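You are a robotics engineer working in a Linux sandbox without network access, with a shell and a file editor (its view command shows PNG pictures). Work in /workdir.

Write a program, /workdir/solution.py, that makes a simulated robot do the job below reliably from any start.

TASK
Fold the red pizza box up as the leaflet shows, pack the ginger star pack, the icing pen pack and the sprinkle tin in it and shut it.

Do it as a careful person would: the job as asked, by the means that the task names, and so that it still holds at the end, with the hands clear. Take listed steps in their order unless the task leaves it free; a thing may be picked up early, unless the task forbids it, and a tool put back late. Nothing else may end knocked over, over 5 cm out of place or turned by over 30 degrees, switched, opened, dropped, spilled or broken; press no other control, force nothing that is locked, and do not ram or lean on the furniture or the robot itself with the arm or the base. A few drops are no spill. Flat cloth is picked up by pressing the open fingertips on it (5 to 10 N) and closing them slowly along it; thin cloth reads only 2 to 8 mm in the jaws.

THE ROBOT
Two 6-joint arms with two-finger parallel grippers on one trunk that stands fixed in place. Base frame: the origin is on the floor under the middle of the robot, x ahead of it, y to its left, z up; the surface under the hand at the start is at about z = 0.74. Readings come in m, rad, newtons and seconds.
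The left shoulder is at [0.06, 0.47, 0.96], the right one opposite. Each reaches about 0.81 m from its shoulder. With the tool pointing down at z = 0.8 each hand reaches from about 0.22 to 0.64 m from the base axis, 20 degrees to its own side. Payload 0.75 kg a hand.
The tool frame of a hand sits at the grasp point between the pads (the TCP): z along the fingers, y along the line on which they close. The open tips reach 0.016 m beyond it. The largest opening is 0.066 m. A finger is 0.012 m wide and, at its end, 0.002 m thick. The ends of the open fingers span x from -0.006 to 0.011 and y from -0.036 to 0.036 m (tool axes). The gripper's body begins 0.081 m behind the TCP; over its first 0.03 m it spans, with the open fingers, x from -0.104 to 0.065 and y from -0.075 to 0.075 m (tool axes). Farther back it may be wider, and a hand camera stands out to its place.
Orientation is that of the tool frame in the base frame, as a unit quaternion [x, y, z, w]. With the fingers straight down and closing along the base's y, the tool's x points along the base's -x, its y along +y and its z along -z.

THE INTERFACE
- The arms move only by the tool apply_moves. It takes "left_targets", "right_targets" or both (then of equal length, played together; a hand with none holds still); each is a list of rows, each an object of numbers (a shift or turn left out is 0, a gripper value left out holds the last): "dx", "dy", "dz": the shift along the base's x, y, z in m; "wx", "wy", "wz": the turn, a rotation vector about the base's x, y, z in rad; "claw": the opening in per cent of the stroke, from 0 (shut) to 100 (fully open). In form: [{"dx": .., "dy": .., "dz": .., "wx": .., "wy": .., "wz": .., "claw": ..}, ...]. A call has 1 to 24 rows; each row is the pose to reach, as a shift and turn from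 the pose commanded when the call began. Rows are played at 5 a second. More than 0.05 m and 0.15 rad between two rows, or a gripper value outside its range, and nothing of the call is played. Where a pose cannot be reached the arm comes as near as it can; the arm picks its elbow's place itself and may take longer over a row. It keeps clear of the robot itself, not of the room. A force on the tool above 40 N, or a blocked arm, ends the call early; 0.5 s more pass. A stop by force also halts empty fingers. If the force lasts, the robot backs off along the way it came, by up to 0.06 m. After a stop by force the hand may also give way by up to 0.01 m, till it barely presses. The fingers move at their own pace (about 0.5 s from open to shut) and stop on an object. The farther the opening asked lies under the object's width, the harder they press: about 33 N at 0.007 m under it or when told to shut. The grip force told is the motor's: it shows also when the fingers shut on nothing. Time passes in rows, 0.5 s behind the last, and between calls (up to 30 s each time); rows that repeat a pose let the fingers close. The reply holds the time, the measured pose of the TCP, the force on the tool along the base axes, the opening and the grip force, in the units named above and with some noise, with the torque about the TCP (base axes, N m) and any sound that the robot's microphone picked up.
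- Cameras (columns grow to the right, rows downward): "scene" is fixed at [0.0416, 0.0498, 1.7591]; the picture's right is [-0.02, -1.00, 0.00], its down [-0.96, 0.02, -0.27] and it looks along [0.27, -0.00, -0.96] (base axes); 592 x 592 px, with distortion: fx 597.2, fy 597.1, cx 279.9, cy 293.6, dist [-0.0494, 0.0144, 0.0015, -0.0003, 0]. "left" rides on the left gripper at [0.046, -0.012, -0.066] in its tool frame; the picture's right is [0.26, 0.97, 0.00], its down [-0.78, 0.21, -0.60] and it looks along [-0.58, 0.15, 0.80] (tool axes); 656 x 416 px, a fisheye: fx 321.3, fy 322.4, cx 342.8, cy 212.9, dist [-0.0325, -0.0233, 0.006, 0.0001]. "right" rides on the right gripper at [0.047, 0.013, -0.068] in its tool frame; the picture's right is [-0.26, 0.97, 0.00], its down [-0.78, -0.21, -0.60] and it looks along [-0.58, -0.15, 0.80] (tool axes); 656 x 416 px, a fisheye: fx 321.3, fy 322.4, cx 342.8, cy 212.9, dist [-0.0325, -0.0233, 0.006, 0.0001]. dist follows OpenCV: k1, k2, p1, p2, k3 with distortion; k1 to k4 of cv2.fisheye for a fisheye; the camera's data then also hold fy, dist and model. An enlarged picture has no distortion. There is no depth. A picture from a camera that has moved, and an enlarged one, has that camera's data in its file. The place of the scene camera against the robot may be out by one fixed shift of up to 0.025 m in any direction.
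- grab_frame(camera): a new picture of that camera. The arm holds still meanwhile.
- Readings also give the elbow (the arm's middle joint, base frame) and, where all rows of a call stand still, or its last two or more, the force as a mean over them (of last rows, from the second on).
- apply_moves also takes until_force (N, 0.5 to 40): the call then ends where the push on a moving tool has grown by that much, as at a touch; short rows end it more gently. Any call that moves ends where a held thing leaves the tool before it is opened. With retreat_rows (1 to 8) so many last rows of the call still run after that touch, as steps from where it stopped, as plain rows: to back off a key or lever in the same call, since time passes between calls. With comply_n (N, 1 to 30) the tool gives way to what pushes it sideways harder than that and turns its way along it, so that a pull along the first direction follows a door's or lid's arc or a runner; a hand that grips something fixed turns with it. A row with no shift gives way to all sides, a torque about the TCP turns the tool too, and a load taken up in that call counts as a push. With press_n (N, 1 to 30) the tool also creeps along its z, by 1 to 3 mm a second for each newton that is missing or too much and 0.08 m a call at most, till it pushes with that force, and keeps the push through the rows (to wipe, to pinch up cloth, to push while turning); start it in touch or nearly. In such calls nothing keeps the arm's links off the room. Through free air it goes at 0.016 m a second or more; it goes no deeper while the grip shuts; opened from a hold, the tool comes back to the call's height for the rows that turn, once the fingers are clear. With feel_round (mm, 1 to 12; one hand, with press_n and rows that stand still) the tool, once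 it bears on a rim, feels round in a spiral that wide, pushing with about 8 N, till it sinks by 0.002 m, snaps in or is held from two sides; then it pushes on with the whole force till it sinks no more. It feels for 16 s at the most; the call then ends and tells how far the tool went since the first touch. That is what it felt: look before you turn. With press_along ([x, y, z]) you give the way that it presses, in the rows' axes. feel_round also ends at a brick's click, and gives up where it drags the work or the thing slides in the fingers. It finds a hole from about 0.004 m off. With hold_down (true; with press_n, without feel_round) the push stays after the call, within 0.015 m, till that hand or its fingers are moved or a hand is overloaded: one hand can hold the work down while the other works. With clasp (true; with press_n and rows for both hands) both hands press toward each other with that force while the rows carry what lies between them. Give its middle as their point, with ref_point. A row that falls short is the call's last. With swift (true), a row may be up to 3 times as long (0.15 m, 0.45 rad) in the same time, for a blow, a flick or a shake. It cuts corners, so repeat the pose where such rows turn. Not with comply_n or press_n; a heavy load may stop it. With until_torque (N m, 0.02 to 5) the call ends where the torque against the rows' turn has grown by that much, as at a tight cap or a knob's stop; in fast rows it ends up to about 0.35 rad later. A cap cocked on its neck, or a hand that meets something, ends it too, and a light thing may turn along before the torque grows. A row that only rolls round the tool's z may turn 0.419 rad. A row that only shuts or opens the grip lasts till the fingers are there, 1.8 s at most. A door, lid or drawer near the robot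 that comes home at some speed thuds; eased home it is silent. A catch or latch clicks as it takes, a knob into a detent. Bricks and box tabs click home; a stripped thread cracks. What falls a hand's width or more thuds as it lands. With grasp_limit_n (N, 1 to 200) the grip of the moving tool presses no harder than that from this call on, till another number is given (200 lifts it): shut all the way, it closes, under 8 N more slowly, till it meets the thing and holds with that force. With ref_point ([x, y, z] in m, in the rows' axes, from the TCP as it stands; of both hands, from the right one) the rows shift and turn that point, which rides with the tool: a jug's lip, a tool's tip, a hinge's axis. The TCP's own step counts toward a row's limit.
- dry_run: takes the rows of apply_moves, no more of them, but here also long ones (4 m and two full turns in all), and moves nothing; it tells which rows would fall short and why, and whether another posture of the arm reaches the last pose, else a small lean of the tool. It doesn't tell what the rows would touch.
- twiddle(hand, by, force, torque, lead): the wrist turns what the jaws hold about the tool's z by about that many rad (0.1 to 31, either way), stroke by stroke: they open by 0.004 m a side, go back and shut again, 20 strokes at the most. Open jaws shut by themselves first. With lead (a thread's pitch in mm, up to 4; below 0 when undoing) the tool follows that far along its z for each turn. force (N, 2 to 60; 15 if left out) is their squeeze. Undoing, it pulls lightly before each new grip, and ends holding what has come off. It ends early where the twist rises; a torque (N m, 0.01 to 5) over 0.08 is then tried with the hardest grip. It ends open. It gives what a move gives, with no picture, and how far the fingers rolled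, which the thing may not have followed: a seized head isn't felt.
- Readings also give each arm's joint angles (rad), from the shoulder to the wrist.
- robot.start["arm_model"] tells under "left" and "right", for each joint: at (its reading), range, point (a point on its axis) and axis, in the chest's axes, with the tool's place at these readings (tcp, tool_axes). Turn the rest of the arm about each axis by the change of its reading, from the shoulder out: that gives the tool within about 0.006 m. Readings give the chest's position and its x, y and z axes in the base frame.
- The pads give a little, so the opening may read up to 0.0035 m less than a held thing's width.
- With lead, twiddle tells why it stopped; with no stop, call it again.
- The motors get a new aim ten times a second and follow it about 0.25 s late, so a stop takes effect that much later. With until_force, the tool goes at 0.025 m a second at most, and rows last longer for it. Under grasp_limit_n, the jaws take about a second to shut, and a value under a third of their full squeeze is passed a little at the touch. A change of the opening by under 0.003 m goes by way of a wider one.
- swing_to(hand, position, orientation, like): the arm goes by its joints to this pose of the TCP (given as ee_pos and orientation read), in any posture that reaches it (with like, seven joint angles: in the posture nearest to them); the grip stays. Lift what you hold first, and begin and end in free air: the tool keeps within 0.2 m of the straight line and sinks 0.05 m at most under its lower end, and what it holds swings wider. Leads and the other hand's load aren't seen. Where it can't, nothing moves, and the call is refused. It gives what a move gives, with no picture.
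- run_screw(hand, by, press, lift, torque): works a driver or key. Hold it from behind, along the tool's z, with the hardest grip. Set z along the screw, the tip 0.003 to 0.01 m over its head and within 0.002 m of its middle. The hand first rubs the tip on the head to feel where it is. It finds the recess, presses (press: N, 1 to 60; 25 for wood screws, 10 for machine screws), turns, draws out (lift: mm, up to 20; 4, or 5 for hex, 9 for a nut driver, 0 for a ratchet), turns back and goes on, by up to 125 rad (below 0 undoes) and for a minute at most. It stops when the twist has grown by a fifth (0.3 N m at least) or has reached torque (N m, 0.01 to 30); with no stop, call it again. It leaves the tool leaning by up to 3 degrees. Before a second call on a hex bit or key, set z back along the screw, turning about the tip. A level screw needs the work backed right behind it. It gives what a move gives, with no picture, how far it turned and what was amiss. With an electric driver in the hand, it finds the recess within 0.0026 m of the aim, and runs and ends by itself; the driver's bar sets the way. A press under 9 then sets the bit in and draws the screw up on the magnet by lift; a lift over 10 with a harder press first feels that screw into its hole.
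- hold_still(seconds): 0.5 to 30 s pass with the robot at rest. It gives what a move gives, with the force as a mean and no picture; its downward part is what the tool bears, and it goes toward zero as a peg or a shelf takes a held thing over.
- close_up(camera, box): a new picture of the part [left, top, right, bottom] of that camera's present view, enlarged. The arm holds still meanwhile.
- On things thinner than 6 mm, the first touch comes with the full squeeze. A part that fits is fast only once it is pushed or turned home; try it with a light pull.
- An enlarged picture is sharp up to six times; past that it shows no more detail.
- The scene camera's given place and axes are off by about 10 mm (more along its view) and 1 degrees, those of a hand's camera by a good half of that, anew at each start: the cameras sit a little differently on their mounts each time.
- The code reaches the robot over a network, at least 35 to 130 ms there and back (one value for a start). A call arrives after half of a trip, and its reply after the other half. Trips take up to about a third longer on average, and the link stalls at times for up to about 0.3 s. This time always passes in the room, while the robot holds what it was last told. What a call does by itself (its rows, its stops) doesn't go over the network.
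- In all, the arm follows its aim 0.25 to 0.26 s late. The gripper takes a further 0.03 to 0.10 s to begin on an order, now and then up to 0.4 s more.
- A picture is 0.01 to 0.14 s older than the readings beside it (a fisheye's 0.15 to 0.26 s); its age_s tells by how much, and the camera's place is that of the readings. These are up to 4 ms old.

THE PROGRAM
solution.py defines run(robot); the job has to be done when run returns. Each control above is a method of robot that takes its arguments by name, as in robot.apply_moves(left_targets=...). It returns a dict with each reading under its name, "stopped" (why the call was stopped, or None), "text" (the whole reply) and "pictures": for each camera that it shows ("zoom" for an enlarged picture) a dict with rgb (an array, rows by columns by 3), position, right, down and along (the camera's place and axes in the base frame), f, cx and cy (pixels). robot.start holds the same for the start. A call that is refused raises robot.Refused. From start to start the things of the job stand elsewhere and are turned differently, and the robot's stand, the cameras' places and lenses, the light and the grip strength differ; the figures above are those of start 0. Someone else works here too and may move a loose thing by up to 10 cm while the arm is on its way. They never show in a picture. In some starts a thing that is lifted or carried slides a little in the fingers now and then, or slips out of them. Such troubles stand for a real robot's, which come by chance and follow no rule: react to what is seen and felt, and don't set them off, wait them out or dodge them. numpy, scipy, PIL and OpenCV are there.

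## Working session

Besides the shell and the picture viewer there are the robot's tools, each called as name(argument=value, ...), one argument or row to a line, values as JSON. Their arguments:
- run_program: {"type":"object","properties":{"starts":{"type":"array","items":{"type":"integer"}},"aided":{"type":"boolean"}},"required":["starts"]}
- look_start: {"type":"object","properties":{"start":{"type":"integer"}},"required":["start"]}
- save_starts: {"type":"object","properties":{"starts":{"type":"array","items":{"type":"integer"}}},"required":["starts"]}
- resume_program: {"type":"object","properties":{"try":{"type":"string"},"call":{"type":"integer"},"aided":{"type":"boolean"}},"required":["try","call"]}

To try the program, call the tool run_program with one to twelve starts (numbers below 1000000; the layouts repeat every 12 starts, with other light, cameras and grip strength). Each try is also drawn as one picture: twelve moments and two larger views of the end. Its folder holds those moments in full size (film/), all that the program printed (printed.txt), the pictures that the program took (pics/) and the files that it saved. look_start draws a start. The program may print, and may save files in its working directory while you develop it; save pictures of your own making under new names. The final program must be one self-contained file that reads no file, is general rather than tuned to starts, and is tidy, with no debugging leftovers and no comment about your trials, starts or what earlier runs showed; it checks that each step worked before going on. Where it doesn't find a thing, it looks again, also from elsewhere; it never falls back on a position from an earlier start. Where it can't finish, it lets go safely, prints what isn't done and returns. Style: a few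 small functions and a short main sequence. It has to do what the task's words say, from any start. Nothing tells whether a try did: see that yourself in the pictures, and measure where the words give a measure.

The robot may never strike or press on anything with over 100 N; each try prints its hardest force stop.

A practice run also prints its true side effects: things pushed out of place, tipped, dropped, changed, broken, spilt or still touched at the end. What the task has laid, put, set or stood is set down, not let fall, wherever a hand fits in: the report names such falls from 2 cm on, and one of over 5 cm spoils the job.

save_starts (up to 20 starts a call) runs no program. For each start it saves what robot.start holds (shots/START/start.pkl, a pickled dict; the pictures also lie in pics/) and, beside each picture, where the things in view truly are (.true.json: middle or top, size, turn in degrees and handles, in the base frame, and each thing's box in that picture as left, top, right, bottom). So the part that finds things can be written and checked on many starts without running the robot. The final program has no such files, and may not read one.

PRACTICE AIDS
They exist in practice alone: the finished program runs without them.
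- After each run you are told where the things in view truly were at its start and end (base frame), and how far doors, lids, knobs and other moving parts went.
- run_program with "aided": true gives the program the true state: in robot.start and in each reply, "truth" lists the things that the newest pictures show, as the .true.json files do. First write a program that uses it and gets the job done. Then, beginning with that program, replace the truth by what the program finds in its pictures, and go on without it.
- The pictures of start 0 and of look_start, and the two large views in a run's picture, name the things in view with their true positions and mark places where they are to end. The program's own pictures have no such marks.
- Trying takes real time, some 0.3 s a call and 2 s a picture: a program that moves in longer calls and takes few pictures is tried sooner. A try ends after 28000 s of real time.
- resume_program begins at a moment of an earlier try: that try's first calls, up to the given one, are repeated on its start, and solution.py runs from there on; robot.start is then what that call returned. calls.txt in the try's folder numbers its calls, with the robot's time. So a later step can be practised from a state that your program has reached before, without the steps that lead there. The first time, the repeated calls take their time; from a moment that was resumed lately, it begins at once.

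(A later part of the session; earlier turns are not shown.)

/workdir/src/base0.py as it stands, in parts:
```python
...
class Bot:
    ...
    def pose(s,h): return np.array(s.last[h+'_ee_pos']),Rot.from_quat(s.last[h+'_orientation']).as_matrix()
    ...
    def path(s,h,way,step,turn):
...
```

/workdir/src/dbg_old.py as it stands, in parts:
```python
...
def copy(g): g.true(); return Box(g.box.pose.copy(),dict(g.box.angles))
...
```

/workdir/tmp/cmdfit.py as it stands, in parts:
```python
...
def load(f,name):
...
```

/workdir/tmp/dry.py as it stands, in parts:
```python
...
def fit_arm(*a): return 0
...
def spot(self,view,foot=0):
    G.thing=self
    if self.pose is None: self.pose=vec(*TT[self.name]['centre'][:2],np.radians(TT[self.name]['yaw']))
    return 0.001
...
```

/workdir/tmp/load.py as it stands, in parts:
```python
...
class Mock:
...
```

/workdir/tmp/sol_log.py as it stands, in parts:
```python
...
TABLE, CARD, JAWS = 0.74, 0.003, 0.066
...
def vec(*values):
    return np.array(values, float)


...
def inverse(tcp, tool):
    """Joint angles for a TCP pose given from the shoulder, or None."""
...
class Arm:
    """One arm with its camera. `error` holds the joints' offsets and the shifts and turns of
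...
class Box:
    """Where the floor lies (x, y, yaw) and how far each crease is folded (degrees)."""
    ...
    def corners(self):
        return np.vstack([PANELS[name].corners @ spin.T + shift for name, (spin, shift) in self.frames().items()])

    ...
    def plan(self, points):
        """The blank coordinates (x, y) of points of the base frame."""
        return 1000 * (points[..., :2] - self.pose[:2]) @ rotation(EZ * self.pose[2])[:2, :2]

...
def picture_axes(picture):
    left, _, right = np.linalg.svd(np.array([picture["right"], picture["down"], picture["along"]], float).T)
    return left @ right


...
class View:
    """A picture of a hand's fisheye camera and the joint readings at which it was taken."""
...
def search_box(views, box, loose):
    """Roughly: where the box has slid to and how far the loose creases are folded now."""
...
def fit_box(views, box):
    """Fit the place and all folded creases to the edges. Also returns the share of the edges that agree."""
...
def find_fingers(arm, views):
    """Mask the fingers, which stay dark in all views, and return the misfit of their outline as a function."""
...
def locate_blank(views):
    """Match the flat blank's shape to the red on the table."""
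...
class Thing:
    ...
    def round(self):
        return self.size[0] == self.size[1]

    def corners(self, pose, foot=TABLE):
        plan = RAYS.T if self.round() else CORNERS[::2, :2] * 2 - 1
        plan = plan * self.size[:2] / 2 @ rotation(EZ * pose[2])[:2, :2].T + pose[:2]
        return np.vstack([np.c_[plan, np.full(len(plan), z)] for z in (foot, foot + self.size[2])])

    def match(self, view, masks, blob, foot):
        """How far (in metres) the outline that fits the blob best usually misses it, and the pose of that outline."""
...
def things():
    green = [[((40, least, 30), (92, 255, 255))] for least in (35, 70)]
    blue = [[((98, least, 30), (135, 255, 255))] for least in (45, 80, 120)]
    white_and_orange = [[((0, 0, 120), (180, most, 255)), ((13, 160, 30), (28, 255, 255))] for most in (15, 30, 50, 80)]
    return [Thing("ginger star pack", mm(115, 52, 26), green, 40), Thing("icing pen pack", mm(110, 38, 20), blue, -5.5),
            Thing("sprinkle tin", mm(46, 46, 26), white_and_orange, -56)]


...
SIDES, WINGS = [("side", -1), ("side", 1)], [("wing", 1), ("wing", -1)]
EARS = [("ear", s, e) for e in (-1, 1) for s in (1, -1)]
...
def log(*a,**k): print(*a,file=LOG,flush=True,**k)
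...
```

View /workdir/tmp/m.png

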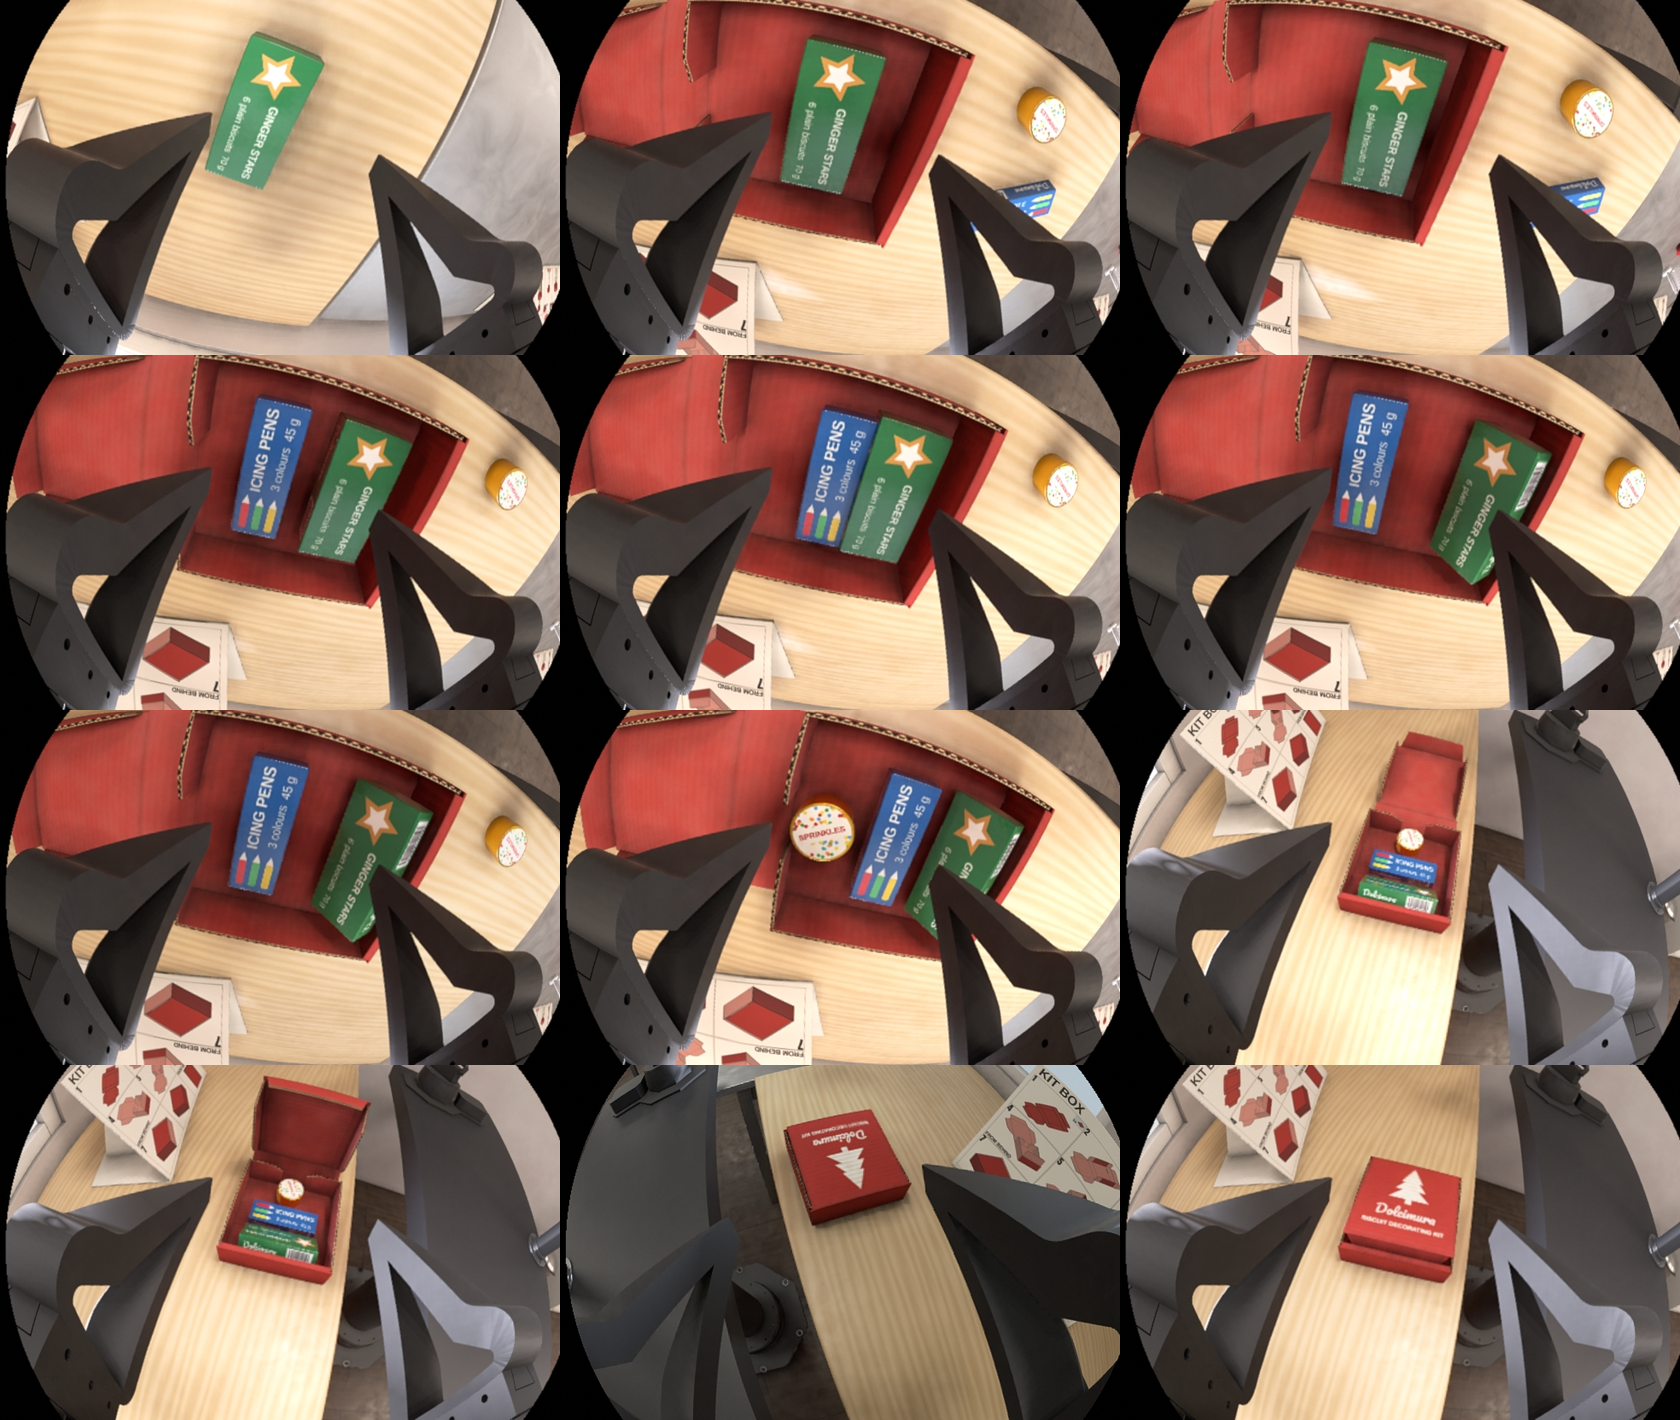

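```bash
cd /workdir
cat > tmp/replay.py <<'EOF'
exec(open('/workdir/tmp/load.py').read())
import json
class Replay:
    """pictures of a run without records: calibrates anew"""
    def __init__(s,folder):
        s.dir=f'/workdir/runs/{folder}/pics/'; st=pickle.load(open('/workdir/shots/10/start.pkl','rb'))
        s.files=sorted((os.path.basename(f)[:-4] for f in glob.glob(s.dir+'*.png') if '/000_' not in f),key=lambda f:int(f.split('_')[0]))
        s.arms={n:Arm(Mock(st),n) for n in('right','left')}
        k=next(i for i,f in enumerate(s.files) if 'left' in f); k2=next(i for i,f in enumerate(s.files) if 'right' in f and i>k)
        R=[s.view(f) for f in s.files[:k]]; L=[s.view(f) for f in s.files[k:k2]]
        find_fingers(s.arms['right'],R[:2]); s.box=locate_blank(R[:2]); fit_arm(s.arms['right'],R[:2],s.box,(40,25,12,6),.024); a=fit_arm(s.arms['right'],R,s.box,(25,12,6,3,3),.006)
        fit_arm(s.arms['left'],L[:2],s.box,(40,25,12,6),4e-5); b=fit_arm(s.arms['left'],L,s.box,(25,12,6,3,3),1e-5); s.miss=a,b
    def view(s,f):
        j=json.load(open(s.dir+f+'.json')); arm=s.arms[f.split('_')[1]]
        p={**j,'position':vec(*j['position']),'rgb':cv2.imread(s.dir+f+'.png')[...,::-1].copy()}
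        tool=picture_axes(p)@arm.mount[1].T
        return View(p,arm,inverse(p['position']-tool@arm.mount[0]-arm.shoulder,tool))
FOLDED={**{k:90 for k in SIDES+EARS+WINGS},'front':89.5,'top':88,'inner':92,'flap':68}
EOF
python3 - <<'EOF'
exec(open('/workdir/tmp/replay.py').read())
r=Replay('059_start129'); print(r.miss,r.box.pose)
box=Box(vec(.4,.06,0),dict(FOLDED)); th=things()
for pair,look,k in (((961,962),966,0),((981,982),986,0),((1016,1017),1021,1),((1044,1045),1050,1),((1094,1095),1099,1),((1120,1121),1128,1),((1173,1174),1181,2)):
    vs=[r.view(f'{pair[0]}_right'),r.view(f'{pair[1]}_left')]; box,q=fit_box(vs,search_box(vs,box,()))
    print(look,'box',box.pose.round(4),round(q,2),end=' ')
    for t in th[:k+1]:
        t.pose=None; miss=t.spot(r.view(f'{look}_left'),TABLE+CARD)
        if t.pose is not None: x,y=box.plan(t.corners(t.pose)).T; print('|',t.name[:6],'%.1f'%(miss*1e3),np.round([x.min(),x.max(),y.min(),y.max()]),end=' ')
        else: print('|',t.name[:6],'none',end=' ')
    print()
EOF
```

```text
(np.float64(0.3720996814998168), np.float64(0.2697412366807179)) [0.4226 0.0011 0.0524]
966 box [0.4025 0.0613 0.0028] 0.82 | ginger 1.0 [-59.  57.  -6.  47.] 
986 box [0.4024 0.0648 0.0004] 0.86 | ginger 0.9 [-59.  57.  14.  66.] 
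1021 box [ 0.4025  0.0647 -0.0002] 0.87 | ginger 0.7 [-59.  57.  15.  67.] | icing  0.7 [-57.  54. -44.  -6.] 
1050 box [0.4024 0.0649 0.0022] 0.85 | ginger 0.6 [-58.  58.  19.  71.] | icing  0.3 [-51.  59. -19.  19.] 
1099 box [0.4011 0.0607 0.0044] 0.85 | ginger 2.2 [-58.  59.  32.  89.] | icing  0.7 [-56.  54. -57. -19.] 
1128 box [0.4012 0.0606 0.0042] 0.85 | ginger 2.3 [-58.  60.  32.  90.] | icing  0.7 [-55.  55. -45.  -6.] 
1181 box [0.4013 0.0603 0.0045] 0.87 | ginger 1.4 [-59.  60.  33.  93.] | icing  0.5 [-55.  55. -22.  17.] | sprink 0.5 [-22.  24. -79. -33.] 
```

```bash
cd /workdir; python3 - <<'EOF'
import glob,re
for f in sorted(glob.glob('runs/05[5-8]_*/log.txt')):
    s=open(f).read(); out=[]
    for name,body in re.findall(r'\npack (\w+)(.*?)(?=\npack |lift_lid|\Z)',s,re.S):
        L=[tuple(map(float,m.split())) for m in re.findall(r'\[lies ([^\]]*)\]',body)]
        out.append(name[0]+':'+' '.join('%.0f..%.0f'%l[2:] for l in L if max(map(abs,l))<90))
    e=re.findall(r'true \[([^\]]*)\]',s.strip().split('\n')[-1])
    if out: print(f.split('/')[1].replace('_start',':').ljust(8),' | '.join(out),' END',*[x.split()[1] for x in e])
EOF
```

```text
055:20   g:-9..44 11..63 | i:-48..-7 -24..14 | s:-83..-37  END 37. -8. -62.
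055:32   g:-9..43 14..66 | i:-47..-7 -23..16 | s:-85..-39 -81..-36  END 40. -5. -59.
055:8    g:-7..46 15..67 | i:-48..-9 -25..14 | s:-83..-37  END 39. -7. -61.
055:84   g:-5..47 9..62 | i:-42..-3 -20..18 | s:-79..-33  END 41. -4. -58.
055:85   g:-3..50 14..66 | i:-43..-4 -24..15 | s:-75..-29  END 38. -7. -55.
055:87   g:-6..46 13..65 | i:-45..-7 -25..13 | s:-79..-34  END 37. -9. -60.
055:89   g:-4..48 10..63 | i:-43..-4 -22..16 | s:-78..-32  END 42. -5. -58.
055:90   g:-3..49 14..67 | i:-45..-6 -22..16 | s:-74..-28  END 40. -5. -54.
056:100  g:-5..47 11..63 | i:-41..-2 -24..14 | s:-75..-29  END 41. -6. -55.
056:103  g:  END 197. 211. 207.
056:105  g:-5..47 12..64 | i:-42..-4 -24..15 | s:-78..-32  END 39. -6. -57.
056:106  g:-2..50 16..68 | i:-44..-6 -23..17 | s:-77..-31  END 41. -5. -56.
056:107  g:-5..47 11..63 | i:-45..-5 -24..15 | s:-78..-32  END 38. -7. -58.
056:44   g:-7..45 13..66 | i:-49..-9 -26..13 | s:-84..-38  END 26. -20. -61.
056:56   g:-7..46 13..66 | i:-46..-8 -23..15 | s:-84..-38  END 38. -7. -62.
056:96   g:-6..48 11..64 | i:-45..-4 -25..13 | s:-76..-30  END 37. -8. -55.
056:97   g:-7..49 10..64 | i:-45..-4 -23..15 | s:-80..-34  END 38. -7. -61.
056:98   g:-4..49 10..62 | i:-46..-6 -24..15 | s:-79..-33  END 27. -18. -60.
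057:103  g:-4..49 12..64 | i:-44..-6 -25..13 | s:-79..-33  END 37. -8. -59.
057:108  g:-8..45 14..67 | i:-41..-2 -23..16 | s:-77..-31  END 39. -6. -57.
057:109  g:-7..47 11..64 | i:-43..-5 -23..15 | s:-77..-31  END 38. -7. -57.
057:110  g:-4..49 12..65 | i:-43..-5 -24..14 | s:-75..-29  END 37. -8. -55.
057:111  g:-5..47 13..66 | i:-42..-4 -24..15 | s:-76..-30  END 38. -7. -56.
057:112  g:-7..47 8..61 12..65 | i:-43..-3 -21..18 | s:-77..-31  END 41. -4. -58.
057:114  g:-6..47 10..63 | i:-44..-5 -24..15 | s:-74..-28  END 39. -7. -52.
057:44   g:-7..46 15..67 | i:-47..-6 -23..15 | s:-81..-35  END 38. -7. -60.
057:98   g:-5..48 10..62 | i:-44..-4 -21..17 | s:-73..-27 -79..-33  END 39. -6. -59.
058:101  g:-4..49 13..65 | i:-42..-3 -24..15 | s:-74..-28  END 39. -18. -65.
058:102  g:-6..47 12..64 | i:-43..-3 -24..15 | s:-77..-31  END 38. -7. -56.
058:113  g:-5..47 10..63 | i:-43..-5 -23..16 | s:-77..-31  END 39. -6. -56.
058:114  g:-4..49 10..64 | i:-48..-8 -24..14 | s:-75..-29  END 37. -8. -56.
058:115  g:-6..47 14..66 | i:-42..-3 -21..17 | s:-79..-33  END 42. -3. -57.
058:118  g:-2..50 8..60 13..66 | i:-42..-3 -23..15 | s:-79..-33  END 39. -6. -58.
058:119  g:-5..47 16..68 | i:-44..-5 -24..15 | s:-74..-28  END 40. -6. -53.
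058:68   g:-10..44 3..55 14..67 | i:-48..-6 -24..15 | s:-81..-35  END 39. -6. -60.
058:92   g:-6..46 -1..51 11..63 | i:-46..-7 -27..13 | s:-80..-34  END 37. -9. -59.
058:98   g:-7..48 9..62 | i:-45..-5 -24..14 | s:-73..-27 -77..-31  END 38. -7. -56.
058:99   g:-3..51 7..59 15..68 | i:-45..-5 -23..15 | s:-78..-32  END 40. -6. -57.
```

```bash
cd /workdir; python3 - <<'EOF'
import glob,re
for f in sorted(glob.glob('runs/05[78]_*/log.txt')):
    L=open(f).read().split('\n')
    for i,l in enumerate(L):
        if '<STOP' in l:
            k=l.index('<STOP'); head=next((L[j] for j in range(i,-1,-1) if re.match(r'( \[.*\])*[a-z_]+',L[j])),'')
            print(f.split('/')[1].replace('_start',':'),head[:22],'..',l[max(0,k-60):k+26],'..',re.sub(r'.*limit at','',l[k:])[:90])
EOF
head -c 600 runs/059_start128/printed.txt; grep -v 's apply_moves$\|s grab_frame$' runs/059_start128/calls.txt | head -5
```

```text
057:110 raise_flap side+ o145  .. raise_flap side+ o145 w22 G10, <STOP row 4 (right hand):  ..  41> d130 w22 G2, => #19 t752 q0.91 369 -138 -3 side+=82 | T side+=82 ear++=-3 ear+-=-3 | 
057:112 raise_flap side- c15 w .. raise_flap side- c15 w57 G5, <STOP row 24 (right hand): ..  4> l25 w52 G0, => #3 t233 q0.95 426 -140 3 side-=27 | T side-=25 | err  
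057:112 raise_flap side- o138  .. raise_flap side- o138 w19 G3, <STOP row 8 (right hand):  ..  40> d118 w20 G1, => #7 t336 q0.97 461 -136 1 side-=77 | T side-=76 | err  
057:114 raise_flap side- o140  .. raise_flap side- o140 w23 G9, <STOP row 4 (right hand):  ..  40> d117 w21 G0, => #6 t379 q0.95 467 -159 -22 side-=74 | T side-=72 | err  
057:114 close_lid <STOP row 24 .. close_lid <STOP row 24 (right hand): ..  4>
057:44  [goal 0.388 -0.31 -0. ..  [goal 0.388 -0.31 -0.894]drag_box <STOP row 4 (right hand):  ..  40> => #16 t603 q0.73 384 -329 -51  | T  | err  ear--=-4
057:98 raise_flap wing- <STOP .. raise_flap wing- <STOP row 3 (right hand):  ..  40> o37 w55 G0, => #33 t1453 q0.83 426 71 0 wing-=32 | T wing-=34 | err  top=-6 ear--=5
058:102 raise_flap side+ c8 w6 .. raise_flap side+ c8 w61 G5, <STOP row 24 (right hand): ..  4> l23 w55 G0, => #12 t633 q0.92 403 -137 -2 side+=24 | T side+=23 | err  
058:114 raise_flap side- o138  .. raise_flap side- o138 w22 G3, <STOP row 6 (right hand):  ..  43> d126 w22 G1, => #8 t460 q0.93 436 -143 -5 side-=82 | T side-=82 | err  
058:114 raise_flap side+ c21 w .. raise_flap side+ c21 w58 G5, <STOP row 24 (right hand): ..  4> l57 w47 G1, => #11 t580 q0.95 411 -138 -9 side+=32 | T side+=29 | err  
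058:68 raise_flap side+ c0 w6 .. raise_flap side+ c0 w60 G1, c0 w57 G4, c0 w56 G12, <STOP row 24 (right hand): ..  4> l0 w52 G0, => #14 t653 q0.83 333 -299 -31 side+=-1 | T side+=0 | err  
058:98 raise_flap side- <STOP .. raise_flap side- <STOP row 2 (right hand):  ..  40> o37 w59 G2, => #6 t294 q0.96 401 -135 25 side-=35 | T side-=35 | err  
058:98 roll_frontcarry_box [c .. roll_frontcarry_box [c 0.6] <STOP row 21 (right hand): ..  4>
058:99 transfer <STOP row 3 ( .. transfer <STOP row 3 (left hand): t ..  40 > => #42 t1752 q0.82 400 67 -0  | T  | err [ 1 -2  0] top=-7 ear--=4 ear+-=4
The box is folded, packed and shut.
```

View /workdir/runs/059_start128/film.png

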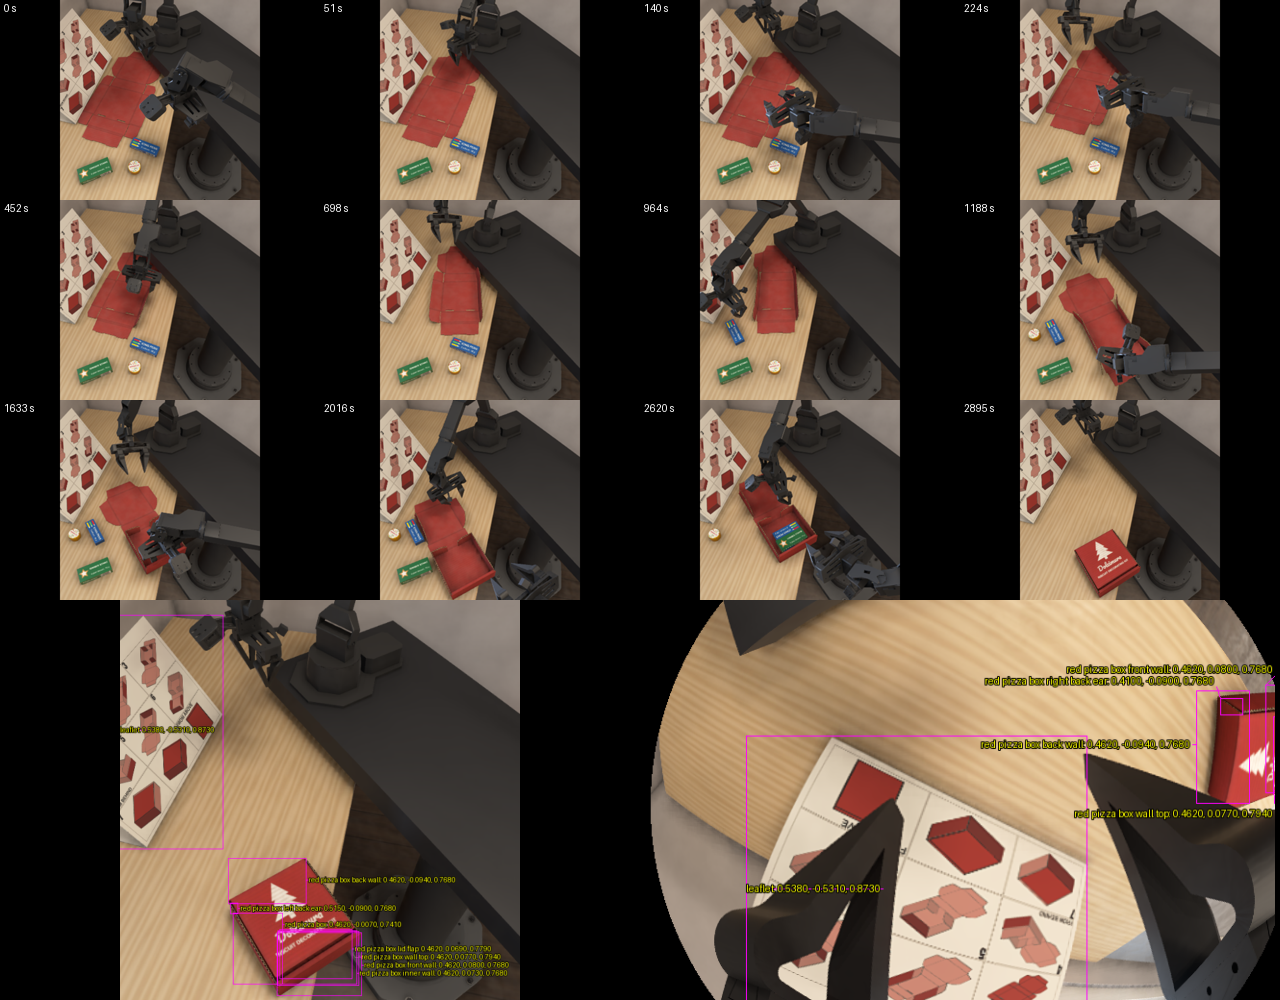

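```bash
cd /workdir; ls; ls parts; cat mk.sh; wc -l parts/*
```

```text
__pycache__
last.sh
mk.sh
mont.py
parts
parts_v1
parts_v10
parts_v11
parts_v2
parts_v3
parts_v4
parts_v5
parts_v6
parts_v7
parts_v8
parts_v9
pics
runs
shots
solution.py
src
start0
tmp
a_head.py
b_arm.py
c_box.py
d_see.py
e_calibrate.py
e_table.py
f_fold.py
g_pair.py
h_place.py
i_things.py
j_bench.py
z_run.py
#!/bin/bash
# ./mk.sh            final program (NOTE/SEEN lines stripped)
# ./mk.sh log        the same with logging;  ./mk.sh exp.py  with logging and another main
cd /workdir
if [ -z "$1" ]; then cat parts/[a-z]_*.py | grep -v 'NOTE(\|SEEN(' > solution.py
elif [ "$1" = log ]; then (cat parts/[a-z]_*.py src/dbg.py; echo 'run=spied(run)') > solution.py
else (cat parts/[a-z]_*.py src/dbg.py "$1"; echo 'run=spied(run)') > solution.py; fi
   48 parts/a_head.py
  319 parts/b_arm.py
  119 parts/c_box.py
  201 parts/d_see.py
  120 parts/e_calibrate.py
   70 parts/e_table.py
  123 parts/f_fold.py
  325 parts/g_pair.py
   39 parts/h_place.py
  201 parts/i_things.py
  208 parts/j_bench.py
   18 parts/z_run.py
 1791 total
Run 043: DWELL matters (8 s at 147 -> rest 85; quick 160 -> 86). Hard side press bends ears back -33 (then finger lands on them). New ear stroke OK 6/7 (jam = outer finger hits side end; more clearance). Tilt+prop scoop works, top breaks first; hand-over must open with small lean (outer finger dragged chain). Scoop hand hits items if box y>-.04. Lid push+tuck works; back wall stays up. carry only if side>=75.
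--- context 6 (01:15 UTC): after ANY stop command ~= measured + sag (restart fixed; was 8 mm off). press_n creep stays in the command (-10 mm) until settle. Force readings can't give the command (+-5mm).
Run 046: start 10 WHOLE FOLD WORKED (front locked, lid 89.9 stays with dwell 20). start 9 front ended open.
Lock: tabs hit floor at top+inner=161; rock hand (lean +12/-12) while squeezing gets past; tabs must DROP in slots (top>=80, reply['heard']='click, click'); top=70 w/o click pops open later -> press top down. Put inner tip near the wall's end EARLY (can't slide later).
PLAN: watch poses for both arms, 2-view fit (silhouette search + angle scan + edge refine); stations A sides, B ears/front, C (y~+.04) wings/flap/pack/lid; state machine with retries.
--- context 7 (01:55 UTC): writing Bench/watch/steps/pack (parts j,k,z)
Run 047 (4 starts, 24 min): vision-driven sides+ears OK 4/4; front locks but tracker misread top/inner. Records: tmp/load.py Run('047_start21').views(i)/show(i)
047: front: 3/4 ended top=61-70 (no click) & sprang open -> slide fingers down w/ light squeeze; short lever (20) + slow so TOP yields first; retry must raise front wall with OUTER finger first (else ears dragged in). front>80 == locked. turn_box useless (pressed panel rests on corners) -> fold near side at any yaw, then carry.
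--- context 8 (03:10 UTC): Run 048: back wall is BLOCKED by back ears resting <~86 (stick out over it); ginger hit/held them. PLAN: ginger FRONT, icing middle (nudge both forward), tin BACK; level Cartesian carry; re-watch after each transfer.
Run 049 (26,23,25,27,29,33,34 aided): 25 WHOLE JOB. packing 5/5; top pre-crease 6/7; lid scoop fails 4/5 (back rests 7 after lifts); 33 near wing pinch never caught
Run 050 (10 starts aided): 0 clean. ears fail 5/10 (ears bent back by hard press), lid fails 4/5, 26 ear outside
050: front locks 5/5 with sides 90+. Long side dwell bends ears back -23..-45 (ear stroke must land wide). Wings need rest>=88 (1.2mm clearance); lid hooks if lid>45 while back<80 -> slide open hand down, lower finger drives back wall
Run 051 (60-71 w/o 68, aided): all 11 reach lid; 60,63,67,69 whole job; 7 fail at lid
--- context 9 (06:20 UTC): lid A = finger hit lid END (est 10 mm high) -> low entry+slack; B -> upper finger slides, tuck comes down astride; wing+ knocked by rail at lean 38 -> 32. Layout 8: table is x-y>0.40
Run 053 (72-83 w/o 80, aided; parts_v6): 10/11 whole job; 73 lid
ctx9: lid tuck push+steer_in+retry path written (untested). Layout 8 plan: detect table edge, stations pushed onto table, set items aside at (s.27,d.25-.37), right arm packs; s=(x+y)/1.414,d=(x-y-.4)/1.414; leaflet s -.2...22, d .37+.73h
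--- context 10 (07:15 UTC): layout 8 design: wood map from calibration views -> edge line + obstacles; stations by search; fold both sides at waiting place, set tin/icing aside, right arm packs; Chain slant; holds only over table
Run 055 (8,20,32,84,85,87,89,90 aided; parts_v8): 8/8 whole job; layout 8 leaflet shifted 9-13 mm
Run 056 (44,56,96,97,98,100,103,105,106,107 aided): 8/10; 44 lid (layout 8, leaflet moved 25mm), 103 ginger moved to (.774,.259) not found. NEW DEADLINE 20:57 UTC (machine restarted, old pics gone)
--- context 11 (12:25 UTC): parts_v9 = run 056. Edits: lid_push upright 14 (98: upper finger likely caught lid corner), gentler tuck, back ear dwell, far looks/pulls, leaflet margin
--- context 12 (13:20 UTC): tidied long lines (parts_v10 = before tidy)
Run 058 (68,80,92,98,114,99,101,102,113,115,118,119 aided-log): 11/12; 80 calibration failed
parts_v11 = final build for run 059 (unaided 120-131); dry.py now reads tmp/sol_log.py
Run 059 (120-131 UNAIDED, parts_v11): 11 shut; 129 lid ajar (back 87.1 lid 86.1) though reported shut; max stop 50 N (128)
129: icing re-gripped inside box next to ginger -> ginger tipped against front wall, flap landed on it. Fix: never regrip w/o finger room; recheck contents; lid check by fingertip height
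```

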